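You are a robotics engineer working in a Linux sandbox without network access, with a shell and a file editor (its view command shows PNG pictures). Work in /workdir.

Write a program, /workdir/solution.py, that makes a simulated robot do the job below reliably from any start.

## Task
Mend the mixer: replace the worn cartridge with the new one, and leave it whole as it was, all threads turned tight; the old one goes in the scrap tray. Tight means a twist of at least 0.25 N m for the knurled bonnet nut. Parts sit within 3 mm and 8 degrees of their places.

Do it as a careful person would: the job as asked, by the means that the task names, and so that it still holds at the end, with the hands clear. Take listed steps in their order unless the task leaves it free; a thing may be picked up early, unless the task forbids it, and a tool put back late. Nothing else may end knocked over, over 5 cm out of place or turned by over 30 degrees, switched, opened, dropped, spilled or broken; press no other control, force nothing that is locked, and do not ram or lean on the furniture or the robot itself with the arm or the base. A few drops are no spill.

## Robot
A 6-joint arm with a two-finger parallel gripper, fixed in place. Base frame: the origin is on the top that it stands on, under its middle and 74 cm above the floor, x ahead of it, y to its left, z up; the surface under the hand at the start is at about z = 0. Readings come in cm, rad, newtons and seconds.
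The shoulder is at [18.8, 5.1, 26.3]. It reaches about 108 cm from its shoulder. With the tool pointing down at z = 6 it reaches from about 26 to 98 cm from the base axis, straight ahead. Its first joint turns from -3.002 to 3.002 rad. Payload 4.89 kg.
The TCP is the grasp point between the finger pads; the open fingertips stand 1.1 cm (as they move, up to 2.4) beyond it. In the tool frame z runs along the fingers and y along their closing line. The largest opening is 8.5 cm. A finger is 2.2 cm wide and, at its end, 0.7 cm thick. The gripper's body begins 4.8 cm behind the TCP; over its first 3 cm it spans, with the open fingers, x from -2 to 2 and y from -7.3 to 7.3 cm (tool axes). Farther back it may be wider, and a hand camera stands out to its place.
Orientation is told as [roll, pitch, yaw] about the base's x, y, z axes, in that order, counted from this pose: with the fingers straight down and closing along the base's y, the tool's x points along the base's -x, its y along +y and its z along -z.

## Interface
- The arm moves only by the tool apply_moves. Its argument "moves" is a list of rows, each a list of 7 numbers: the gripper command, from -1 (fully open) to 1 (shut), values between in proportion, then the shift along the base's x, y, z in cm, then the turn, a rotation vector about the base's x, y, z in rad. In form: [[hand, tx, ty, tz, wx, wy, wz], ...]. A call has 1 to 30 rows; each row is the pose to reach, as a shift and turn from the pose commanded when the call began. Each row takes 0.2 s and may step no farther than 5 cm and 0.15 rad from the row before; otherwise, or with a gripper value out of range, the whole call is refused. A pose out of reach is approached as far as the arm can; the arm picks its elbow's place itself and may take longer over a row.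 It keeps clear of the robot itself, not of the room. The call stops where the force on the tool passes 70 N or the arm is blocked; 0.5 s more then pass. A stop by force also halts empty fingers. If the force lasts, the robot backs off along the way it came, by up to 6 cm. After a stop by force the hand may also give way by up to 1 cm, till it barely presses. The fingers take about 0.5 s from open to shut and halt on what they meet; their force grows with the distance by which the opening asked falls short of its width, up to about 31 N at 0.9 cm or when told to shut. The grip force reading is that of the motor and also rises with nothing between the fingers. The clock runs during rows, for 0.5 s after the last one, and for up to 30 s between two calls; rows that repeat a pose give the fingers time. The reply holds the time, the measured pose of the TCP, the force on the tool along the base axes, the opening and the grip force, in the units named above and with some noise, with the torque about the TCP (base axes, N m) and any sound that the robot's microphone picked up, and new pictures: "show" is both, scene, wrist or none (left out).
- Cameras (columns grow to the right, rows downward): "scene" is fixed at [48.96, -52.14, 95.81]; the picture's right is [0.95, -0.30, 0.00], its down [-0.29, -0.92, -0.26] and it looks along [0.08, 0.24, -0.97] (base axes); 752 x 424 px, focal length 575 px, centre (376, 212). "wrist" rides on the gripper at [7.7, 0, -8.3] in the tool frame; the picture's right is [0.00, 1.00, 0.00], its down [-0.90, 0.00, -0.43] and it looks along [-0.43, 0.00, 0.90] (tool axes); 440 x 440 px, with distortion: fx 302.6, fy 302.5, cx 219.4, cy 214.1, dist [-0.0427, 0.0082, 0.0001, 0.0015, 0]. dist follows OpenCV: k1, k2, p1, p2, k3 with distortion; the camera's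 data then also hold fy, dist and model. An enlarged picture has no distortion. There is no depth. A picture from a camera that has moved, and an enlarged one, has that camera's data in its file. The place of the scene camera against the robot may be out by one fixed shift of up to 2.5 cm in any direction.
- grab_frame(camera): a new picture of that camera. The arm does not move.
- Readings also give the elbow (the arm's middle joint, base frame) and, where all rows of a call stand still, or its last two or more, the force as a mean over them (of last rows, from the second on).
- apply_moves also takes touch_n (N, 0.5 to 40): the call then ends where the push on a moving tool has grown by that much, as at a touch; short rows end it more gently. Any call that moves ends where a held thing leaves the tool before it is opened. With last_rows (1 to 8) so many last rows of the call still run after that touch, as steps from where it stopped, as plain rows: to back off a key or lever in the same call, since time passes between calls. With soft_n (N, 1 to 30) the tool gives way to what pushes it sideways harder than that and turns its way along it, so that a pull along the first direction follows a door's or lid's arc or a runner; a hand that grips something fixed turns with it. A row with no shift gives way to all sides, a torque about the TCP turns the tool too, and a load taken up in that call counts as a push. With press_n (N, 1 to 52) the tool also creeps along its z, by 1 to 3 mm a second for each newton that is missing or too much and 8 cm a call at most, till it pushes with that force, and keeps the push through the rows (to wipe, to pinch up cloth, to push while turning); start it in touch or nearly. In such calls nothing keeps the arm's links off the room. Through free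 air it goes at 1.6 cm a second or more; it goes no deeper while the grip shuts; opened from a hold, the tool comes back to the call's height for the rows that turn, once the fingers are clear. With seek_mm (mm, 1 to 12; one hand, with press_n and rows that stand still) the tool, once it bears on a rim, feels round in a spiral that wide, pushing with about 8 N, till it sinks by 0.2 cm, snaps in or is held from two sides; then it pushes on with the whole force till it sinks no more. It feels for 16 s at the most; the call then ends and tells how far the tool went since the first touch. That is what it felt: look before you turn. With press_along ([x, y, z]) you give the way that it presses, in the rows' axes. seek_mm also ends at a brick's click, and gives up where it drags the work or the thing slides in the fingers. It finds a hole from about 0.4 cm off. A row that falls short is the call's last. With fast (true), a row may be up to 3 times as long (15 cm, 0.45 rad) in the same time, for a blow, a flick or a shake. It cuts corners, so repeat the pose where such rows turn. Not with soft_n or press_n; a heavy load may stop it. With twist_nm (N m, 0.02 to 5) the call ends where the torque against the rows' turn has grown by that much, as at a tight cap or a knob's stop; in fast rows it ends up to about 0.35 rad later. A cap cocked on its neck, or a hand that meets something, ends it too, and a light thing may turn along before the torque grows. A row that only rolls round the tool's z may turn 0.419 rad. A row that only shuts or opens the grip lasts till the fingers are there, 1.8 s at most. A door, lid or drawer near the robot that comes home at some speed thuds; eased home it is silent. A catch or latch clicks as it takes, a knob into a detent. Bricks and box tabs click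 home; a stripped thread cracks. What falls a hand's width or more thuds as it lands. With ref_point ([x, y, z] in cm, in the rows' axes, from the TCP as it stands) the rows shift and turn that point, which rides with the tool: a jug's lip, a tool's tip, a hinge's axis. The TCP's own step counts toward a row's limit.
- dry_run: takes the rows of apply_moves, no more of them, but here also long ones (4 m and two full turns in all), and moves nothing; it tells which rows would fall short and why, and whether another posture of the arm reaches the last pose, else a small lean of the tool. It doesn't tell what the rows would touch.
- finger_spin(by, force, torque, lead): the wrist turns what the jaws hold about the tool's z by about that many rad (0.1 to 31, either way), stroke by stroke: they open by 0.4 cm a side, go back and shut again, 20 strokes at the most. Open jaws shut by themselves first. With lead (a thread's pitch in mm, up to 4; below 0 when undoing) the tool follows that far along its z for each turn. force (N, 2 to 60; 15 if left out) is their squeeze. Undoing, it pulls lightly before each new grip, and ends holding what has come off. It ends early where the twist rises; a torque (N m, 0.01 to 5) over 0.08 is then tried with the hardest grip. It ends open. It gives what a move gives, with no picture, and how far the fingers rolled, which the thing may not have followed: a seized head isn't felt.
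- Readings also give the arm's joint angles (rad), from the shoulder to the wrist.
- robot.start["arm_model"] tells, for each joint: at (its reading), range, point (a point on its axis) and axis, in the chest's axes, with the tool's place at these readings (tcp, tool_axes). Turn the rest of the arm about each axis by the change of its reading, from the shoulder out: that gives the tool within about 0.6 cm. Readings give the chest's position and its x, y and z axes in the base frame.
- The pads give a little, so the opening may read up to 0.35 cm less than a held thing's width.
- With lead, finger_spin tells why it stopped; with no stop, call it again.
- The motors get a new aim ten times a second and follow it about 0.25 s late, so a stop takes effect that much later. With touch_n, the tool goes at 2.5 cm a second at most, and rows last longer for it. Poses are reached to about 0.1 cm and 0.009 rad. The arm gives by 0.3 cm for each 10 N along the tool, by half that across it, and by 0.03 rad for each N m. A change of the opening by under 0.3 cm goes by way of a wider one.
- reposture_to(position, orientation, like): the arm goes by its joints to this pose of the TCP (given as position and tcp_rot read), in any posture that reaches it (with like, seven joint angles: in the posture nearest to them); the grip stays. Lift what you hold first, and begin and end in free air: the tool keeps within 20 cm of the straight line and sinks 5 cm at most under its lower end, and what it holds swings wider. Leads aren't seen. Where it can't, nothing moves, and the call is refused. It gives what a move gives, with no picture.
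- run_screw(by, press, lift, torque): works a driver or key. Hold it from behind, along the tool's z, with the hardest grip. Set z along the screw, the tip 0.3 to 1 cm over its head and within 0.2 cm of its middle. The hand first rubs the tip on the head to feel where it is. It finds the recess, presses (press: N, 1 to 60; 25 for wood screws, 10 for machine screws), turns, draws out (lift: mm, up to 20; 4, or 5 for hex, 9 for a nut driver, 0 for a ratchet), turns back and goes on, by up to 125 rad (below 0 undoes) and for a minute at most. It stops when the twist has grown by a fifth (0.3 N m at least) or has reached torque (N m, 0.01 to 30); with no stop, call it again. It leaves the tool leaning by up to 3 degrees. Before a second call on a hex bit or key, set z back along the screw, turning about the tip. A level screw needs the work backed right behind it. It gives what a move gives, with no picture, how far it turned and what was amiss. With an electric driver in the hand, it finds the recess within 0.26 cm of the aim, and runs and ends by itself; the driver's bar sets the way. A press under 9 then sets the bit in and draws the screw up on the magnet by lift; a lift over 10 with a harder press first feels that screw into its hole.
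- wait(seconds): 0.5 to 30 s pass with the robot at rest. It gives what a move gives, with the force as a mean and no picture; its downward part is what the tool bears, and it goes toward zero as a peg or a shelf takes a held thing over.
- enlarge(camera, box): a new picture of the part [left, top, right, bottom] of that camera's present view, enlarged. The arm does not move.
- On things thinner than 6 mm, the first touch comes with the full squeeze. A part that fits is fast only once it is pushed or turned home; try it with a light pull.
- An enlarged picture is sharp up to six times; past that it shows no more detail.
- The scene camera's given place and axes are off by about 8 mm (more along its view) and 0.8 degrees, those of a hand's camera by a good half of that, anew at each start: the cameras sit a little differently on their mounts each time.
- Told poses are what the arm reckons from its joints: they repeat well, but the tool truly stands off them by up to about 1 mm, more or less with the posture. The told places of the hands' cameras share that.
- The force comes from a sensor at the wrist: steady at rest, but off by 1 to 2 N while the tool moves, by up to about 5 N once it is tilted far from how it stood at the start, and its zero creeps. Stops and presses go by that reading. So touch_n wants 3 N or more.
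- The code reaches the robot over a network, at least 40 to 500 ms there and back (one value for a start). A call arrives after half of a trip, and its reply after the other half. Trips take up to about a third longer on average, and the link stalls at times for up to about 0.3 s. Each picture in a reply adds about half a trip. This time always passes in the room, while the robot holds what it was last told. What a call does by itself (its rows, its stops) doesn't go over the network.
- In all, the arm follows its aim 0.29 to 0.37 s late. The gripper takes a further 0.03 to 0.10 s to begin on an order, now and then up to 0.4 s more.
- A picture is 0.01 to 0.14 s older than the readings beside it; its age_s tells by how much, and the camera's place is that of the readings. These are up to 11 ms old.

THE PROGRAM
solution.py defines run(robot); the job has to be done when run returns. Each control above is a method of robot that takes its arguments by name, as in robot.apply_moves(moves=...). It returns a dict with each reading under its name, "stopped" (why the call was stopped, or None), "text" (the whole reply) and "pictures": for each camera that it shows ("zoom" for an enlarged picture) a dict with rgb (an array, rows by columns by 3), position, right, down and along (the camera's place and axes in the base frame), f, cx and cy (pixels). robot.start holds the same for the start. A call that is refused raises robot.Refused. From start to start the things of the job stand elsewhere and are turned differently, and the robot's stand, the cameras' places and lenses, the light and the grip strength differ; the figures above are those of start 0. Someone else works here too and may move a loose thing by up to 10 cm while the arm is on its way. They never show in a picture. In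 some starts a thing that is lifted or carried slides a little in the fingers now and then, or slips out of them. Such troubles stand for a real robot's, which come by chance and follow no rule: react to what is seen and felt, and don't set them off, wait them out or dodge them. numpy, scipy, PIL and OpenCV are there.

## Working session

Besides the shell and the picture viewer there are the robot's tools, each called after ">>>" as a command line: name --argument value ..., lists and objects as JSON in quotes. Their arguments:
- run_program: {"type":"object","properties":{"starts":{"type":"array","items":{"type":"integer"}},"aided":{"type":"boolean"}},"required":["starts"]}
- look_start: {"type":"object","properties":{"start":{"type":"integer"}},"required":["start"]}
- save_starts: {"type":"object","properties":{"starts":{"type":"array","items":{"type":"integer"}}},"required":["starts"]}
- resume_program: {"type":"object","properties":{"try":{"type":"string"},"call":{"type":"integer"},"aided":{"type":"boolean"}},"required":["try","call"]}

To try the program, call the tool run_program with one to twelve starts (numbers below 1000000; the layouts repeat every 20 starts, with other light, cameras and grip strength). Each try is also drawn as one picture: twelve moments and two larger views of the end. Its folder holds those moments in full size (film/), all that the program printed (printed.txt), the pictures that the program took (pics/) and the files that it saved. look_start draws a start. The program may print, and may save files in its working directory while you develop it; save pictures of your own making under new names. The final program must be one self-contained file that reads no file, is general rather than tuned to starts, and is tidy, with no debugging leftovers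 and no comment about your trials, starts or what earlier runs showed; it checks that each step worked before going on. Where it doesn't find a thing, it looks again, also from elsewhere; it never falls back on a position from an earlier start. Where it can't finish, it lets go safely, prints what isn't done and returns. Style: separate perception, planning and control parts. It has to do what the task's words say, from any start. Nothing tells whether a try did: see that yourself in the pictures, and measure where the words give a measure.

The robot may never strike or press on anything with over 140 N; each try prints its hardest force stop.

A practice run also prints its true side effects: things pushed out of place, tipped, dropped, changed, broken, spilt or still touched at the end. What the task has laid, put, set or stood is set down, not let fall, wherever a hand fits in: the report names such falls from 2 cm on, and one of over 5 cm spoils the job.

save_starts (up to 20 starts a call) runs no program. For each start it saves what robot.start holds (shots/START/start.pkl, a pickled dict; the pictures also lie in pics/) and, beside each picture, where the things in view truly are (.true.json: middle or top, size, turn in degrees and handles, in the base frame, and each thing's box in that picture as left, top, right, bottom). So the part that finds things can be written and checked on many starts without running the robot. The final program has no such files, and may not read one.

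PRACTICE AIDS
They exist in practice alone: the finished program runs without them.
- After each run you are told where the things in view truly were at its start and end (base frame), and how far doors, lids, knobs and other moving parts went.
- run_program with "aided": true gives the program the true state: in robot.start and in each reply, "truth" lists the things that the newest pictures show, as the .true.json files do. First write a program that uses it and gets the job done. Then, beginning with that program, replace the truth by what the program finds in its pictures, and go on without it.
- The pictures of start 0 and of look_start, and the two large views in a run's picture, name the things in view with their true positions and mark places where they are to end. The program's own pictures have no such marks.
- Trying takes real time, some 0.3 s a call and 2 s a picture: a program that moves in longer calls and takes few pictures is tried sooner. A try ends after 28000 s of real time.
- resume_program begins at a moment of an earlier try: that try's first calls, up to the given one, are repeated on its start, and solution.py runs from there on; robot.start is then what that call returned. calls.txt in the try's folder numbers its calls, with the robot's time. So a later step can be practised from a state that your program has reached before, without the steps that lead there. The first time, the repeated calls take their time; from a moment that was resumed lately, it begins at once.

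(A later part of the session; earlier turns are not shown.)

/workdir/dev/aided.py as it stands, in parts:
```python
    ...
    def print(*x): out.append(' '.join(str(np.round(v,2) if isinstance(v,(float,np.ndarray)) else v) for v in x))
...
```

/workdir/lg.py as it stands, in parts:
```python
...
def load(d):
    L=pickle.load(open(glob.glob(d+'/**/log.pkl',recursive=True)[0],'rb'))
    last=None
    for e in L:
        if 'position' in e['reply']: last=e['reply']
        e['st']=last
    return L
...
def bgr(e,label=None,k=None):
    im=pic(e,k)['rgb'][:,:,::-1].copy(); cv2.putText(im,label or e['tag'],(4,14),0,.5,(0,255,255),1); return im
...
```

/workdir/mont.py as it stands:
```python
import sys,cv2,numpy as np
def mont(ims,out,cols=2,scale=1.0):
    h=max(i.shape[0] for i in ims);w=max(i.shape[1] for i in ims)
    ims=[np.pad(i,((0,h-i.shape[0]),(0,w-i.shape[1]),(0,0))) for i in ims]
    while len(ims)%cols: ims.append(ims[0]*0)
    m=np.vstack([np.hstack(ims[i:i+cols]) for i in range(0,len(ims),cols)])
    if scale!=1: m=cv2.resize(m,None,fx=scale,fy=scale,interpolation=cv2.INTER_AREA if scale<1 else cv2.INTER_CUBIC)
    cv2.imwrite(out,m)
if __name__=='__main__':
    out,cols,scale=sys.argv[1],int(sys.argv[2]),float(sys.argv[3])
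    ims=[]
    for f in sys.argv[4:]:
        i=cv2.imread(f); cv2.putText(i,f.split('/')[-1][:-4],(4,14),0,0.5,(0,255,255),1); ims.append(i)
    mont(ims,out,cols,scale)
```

View /workdir/v/a.png

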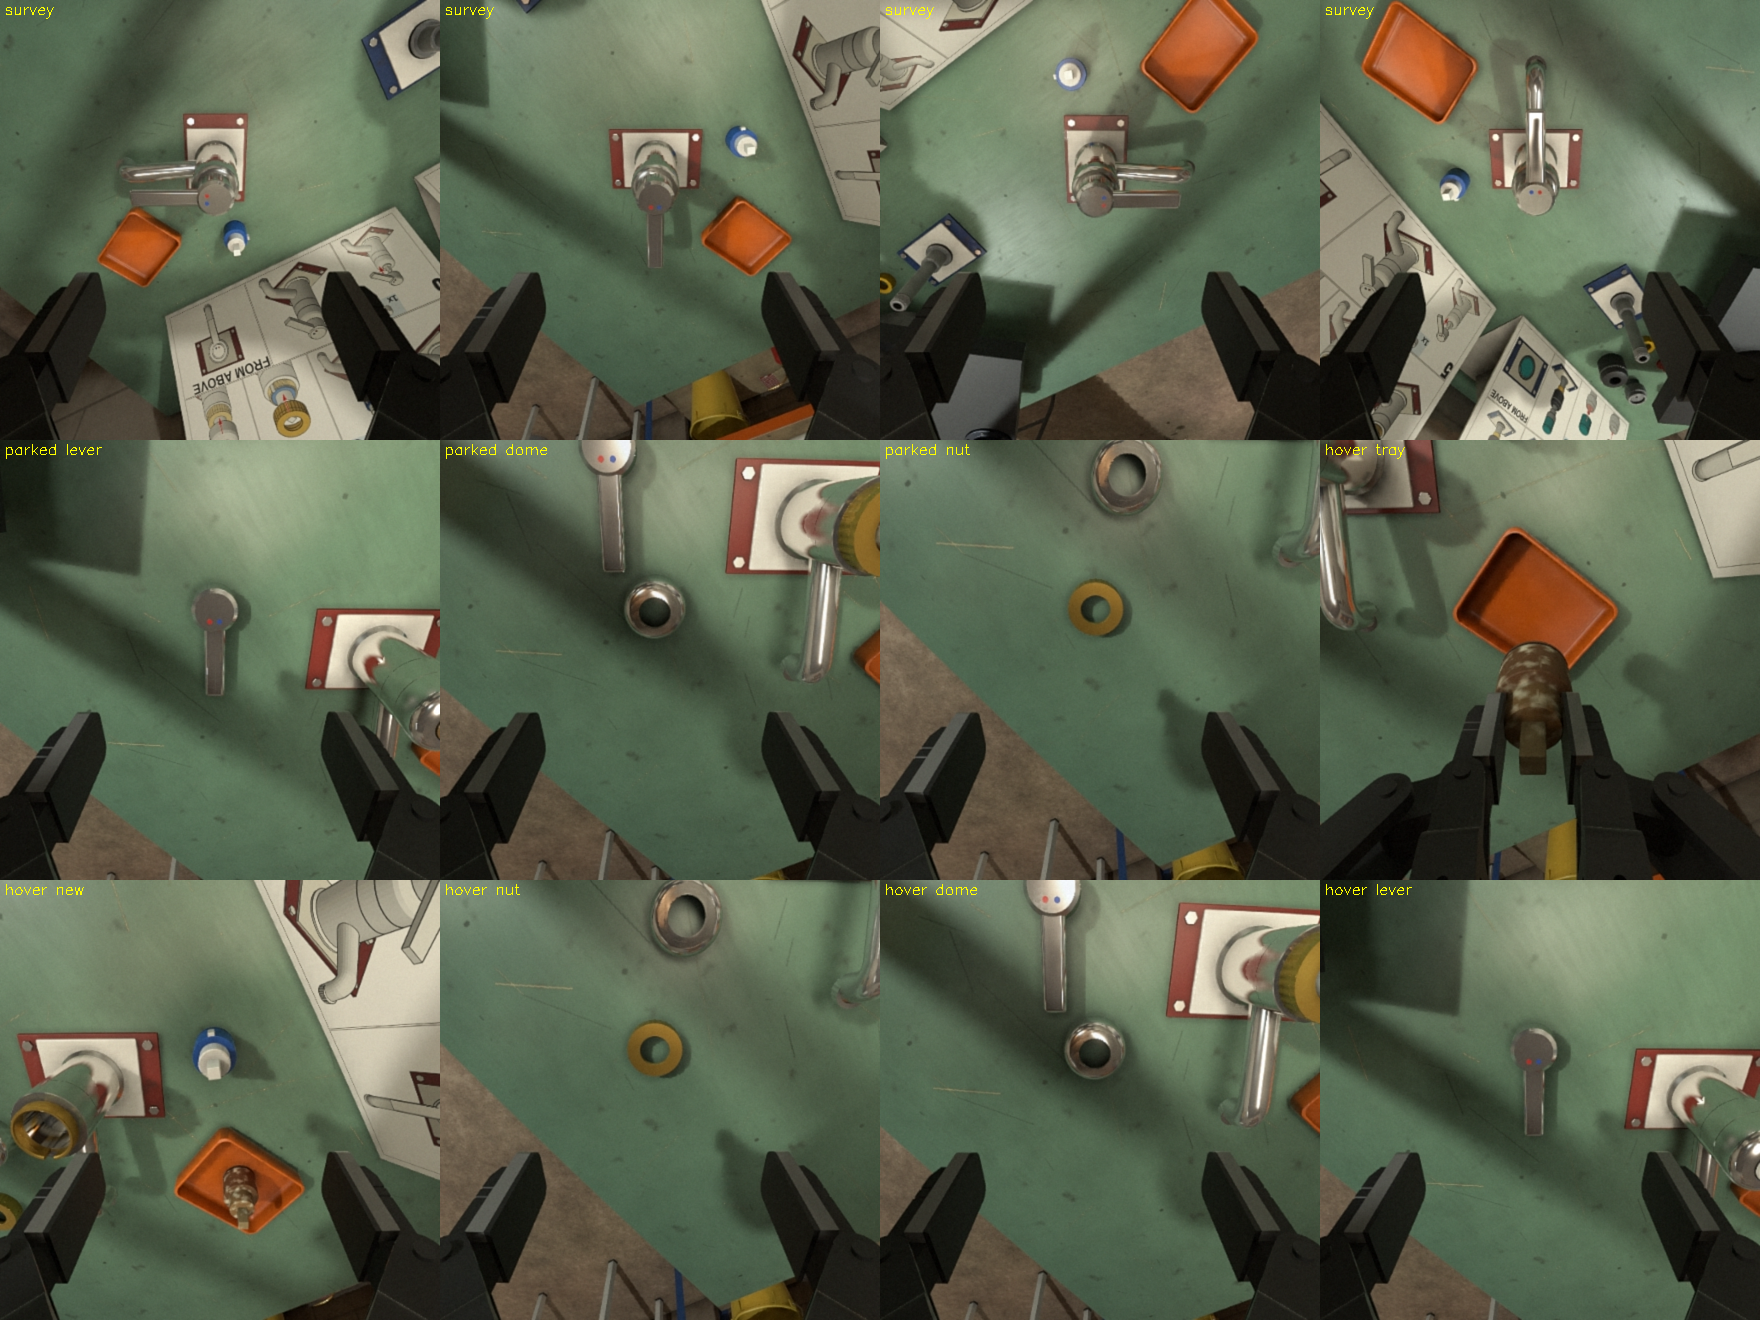

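View /workdir/start0/pics/000_scene.png

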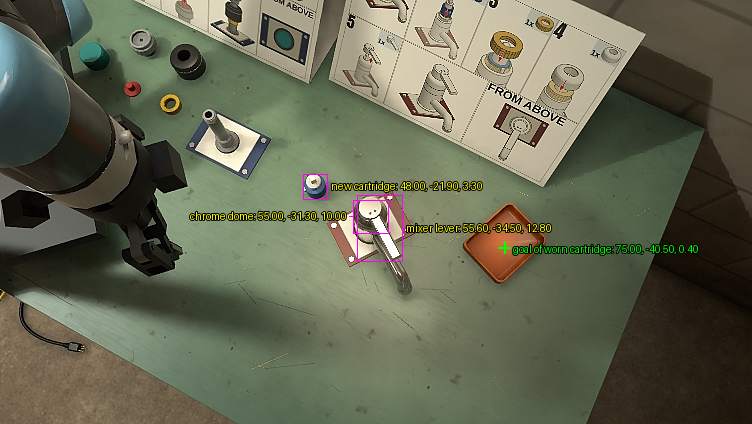

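```bash
cd /workdir && cat > t.py <<'E'
from lg import *
L=load('runs/011_start24')
ims=[bgr(e) for e in L if e['tag'].split(' ')[0] in('near','near2','close','fitted','top')]
mont(ims,'v/a.png',5,0.85)
ims=[bgr(e) for e in L if e['tag'].split(' ')[0] in('hand',) and e['tag'].split(' ')[-1] in ('over','in','picked','down')]
mont(ims,'v/b.png',4,0.85)
E
python t.py
```

```text
(no output)
```

View /workdir/v/a.png

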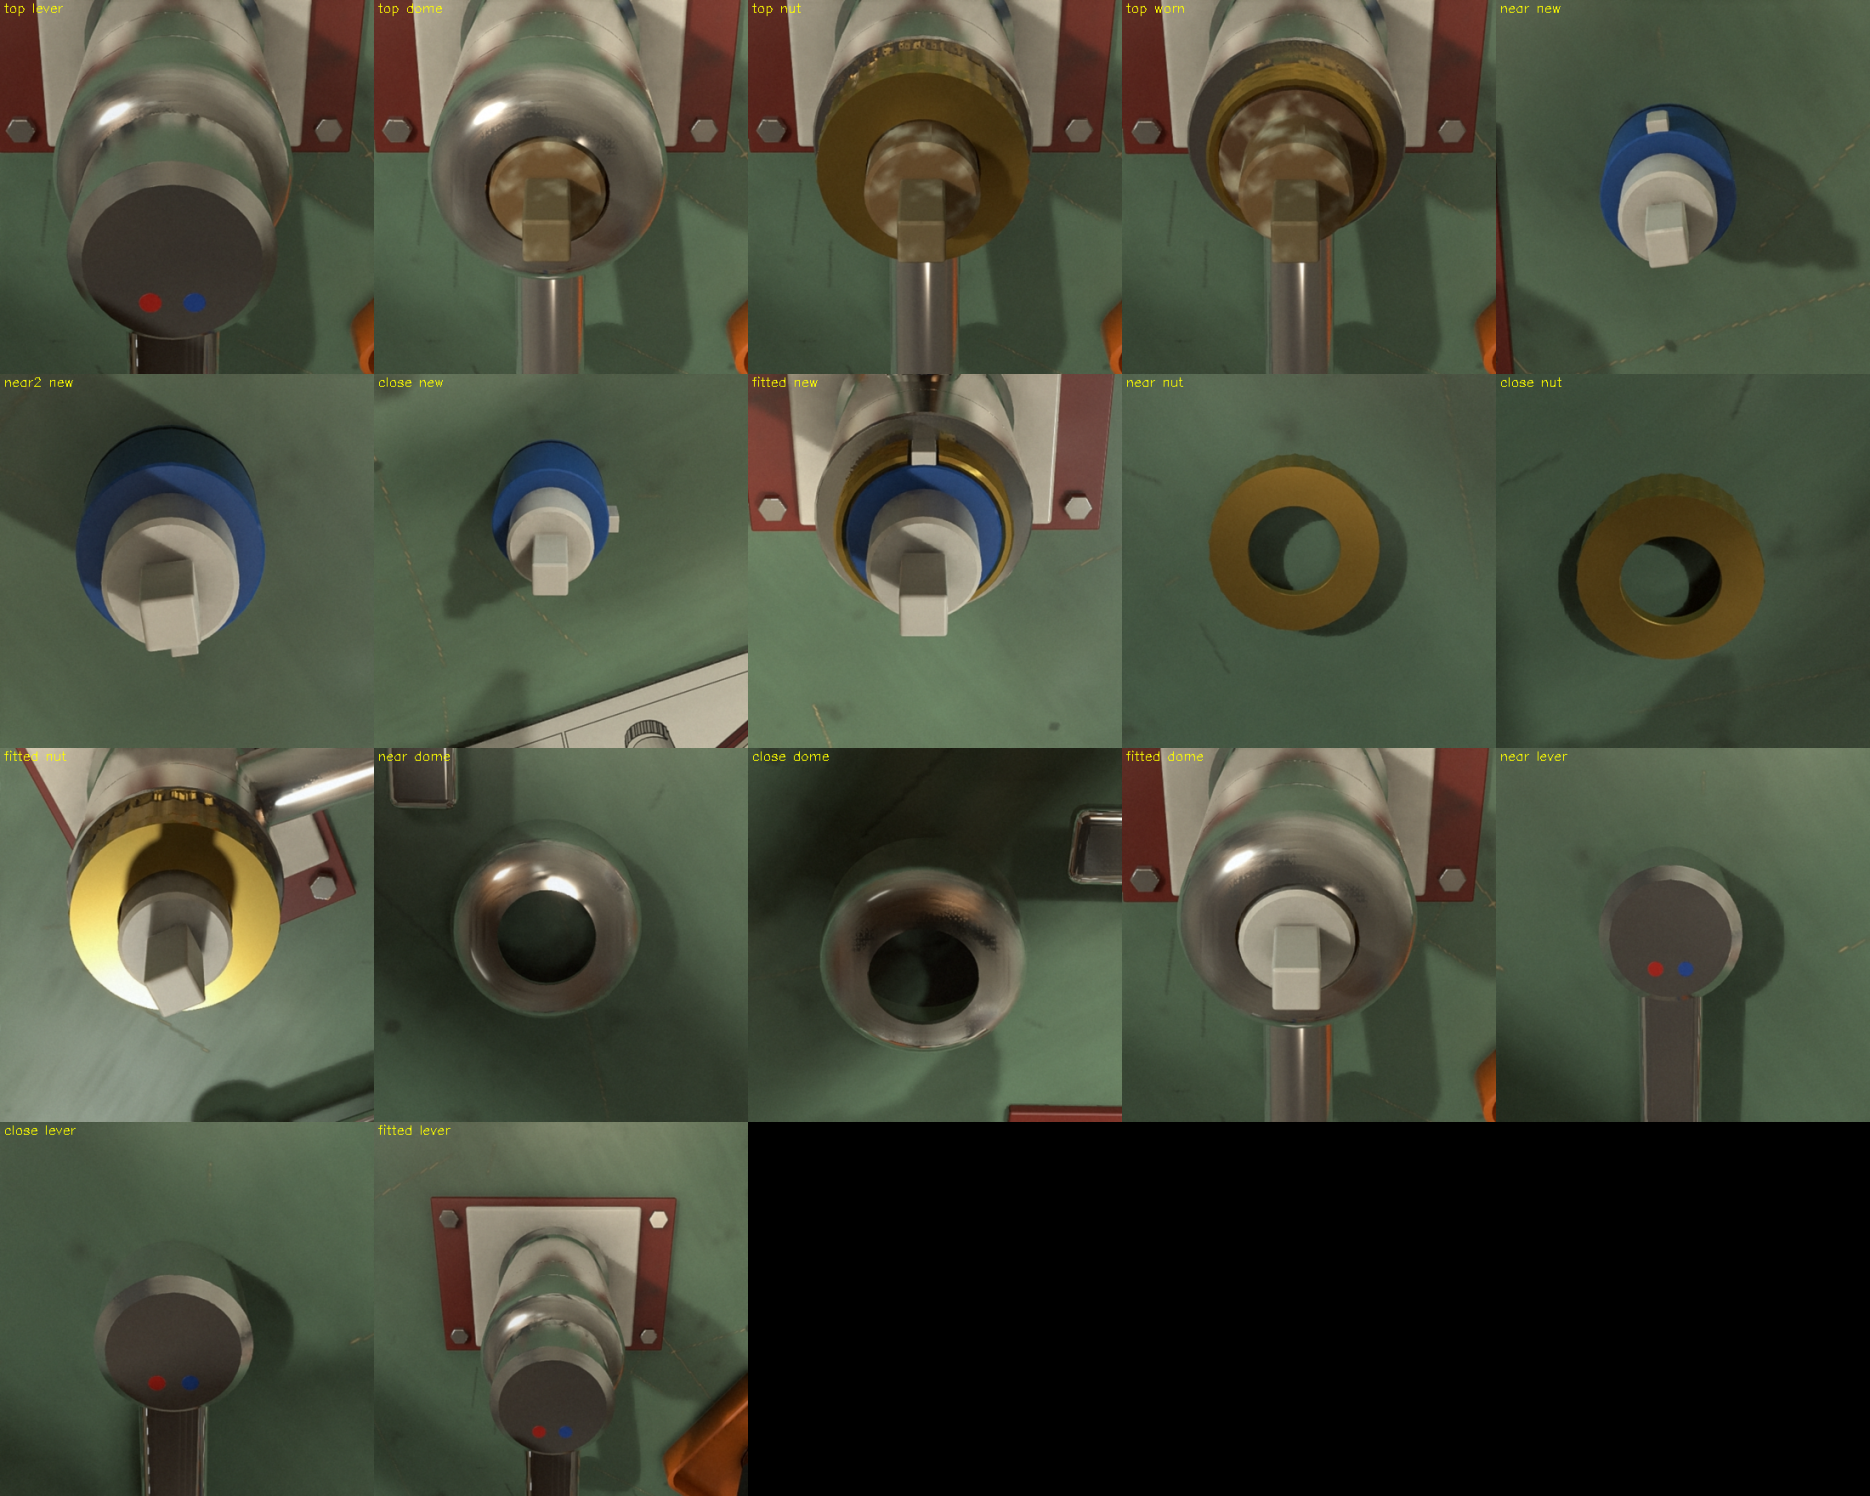

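View /workdir/v/b.png

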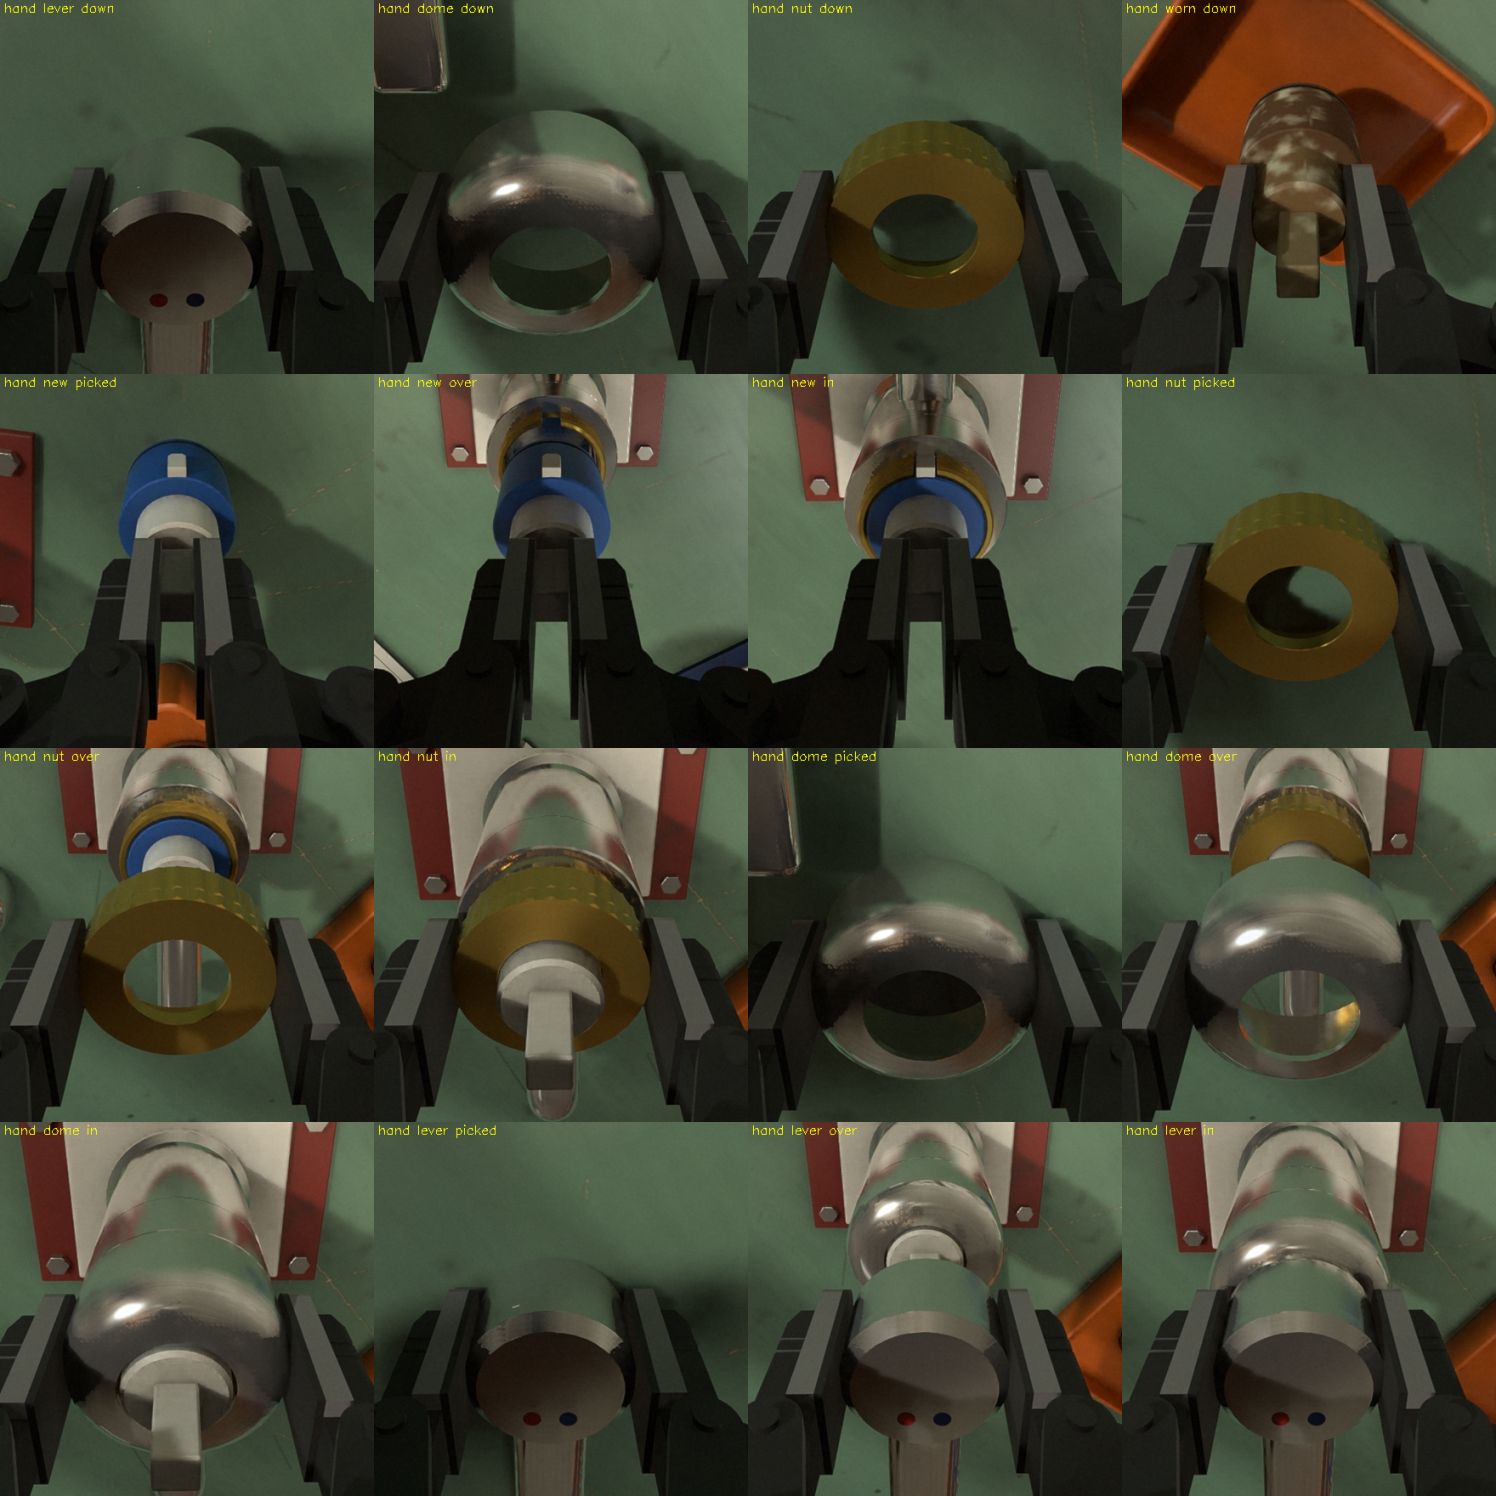

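```bash
cd /workdir && cat > t.py <<'E'
from lg import *
import glob
ims=[]
for d in sorted(glob.glob('runs/01[01]*')):
    L=load(d)
    for e in L:
        if e['tag'].startswith('fallenz'): ims.append(bgr(e,d[-2:]+e['tag']))
L=load('runs/011_start24')
for x in L[0]['reply']['truth']: print(x)
ims+=[bgr(L[i]) for i in (16,18,20,4)]
mont(ims,'v/a.png',4,1.0)
print(L[0]['reply']['arm_model'])
E
python t.py
```

```text
{'name': 'new cartridge', 'centre': [54.8, -22.8, 3.3], 'size': [3.5, 3.8, 6.5], 'yaw': -162.0, 'tilt': 0, 'foot_top_z': [0.0, 6.5]}
{'name': 'chrome dome', 'centre': [44.4, -27.7, 10.0], 'size': [5.1, 5.1, 2.4], 'yaw': 10.0, 'tilt': 0, 'foot_top_z': [8.8, 11.3]}
{'name': 'mixer lever', 'centre': [45.0, -30.9, 12.8], 'size': [3.8, 10.3, 2.5], 'yaw': 10.0, 'tilt': 0, 'foot_top_z': [11.5, 14.0]}
{'name': 'scrap tray', 'top': [59.8, -36.9, 0.4], 'size': [10.4, 8.4], 'yaw': 153.0}
{'name': 'scrap tray', 'centre': [59.8, -36.9, 1.3], 'size': [11.0, 9.0, 2.5], 'yaw': 153.0, 'tilt': 0, 'foot_top_z': [0.0, 2.5]}
{'at': [-1.13795, 0.11414, 0.0, 1.61513, 1.72962, 1.57115, -1.13673], 'range': [[-2.96706, 2.96706], [-1.65806, 1.95477], [0.0, 0.0], [0.03491, 2.86234], [-1.15192, 4.76475], [-2.96706, 2.96706], [-3.05433, 3.05433]], 'point': [[6.0, 0.0, 0.0], [18.53, 5.79, 0.0], [18.53, 5.79, 0.0], [8.67, -4.1, 42.23], [24.91, -39.24, 36.04], [36.43, -33.91, 36.04], [40.63, -42.99, 26.04]], 'axis': [[0.0, 0.0, 1.0], [0.9077, 0.4195, 0.0], [0.0, 0.0, 0.0], [0.9077, 0.4195, 0.0], [-0.9077, -0.4195, 0.0], [-0.4195, 0.9077, -0.0004], [-0.0002, -0.0005, -1.0]], 'slides': [False, False, False, False, False, False, False], 'tcp': [40.62, -43.0, 11.84], 'tool_axes': [[-1.0, 0.0012, 0.0002], [0.0012, 1.0, -0.0005], [-0.0002, -0.0005, -1.0]]}
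```

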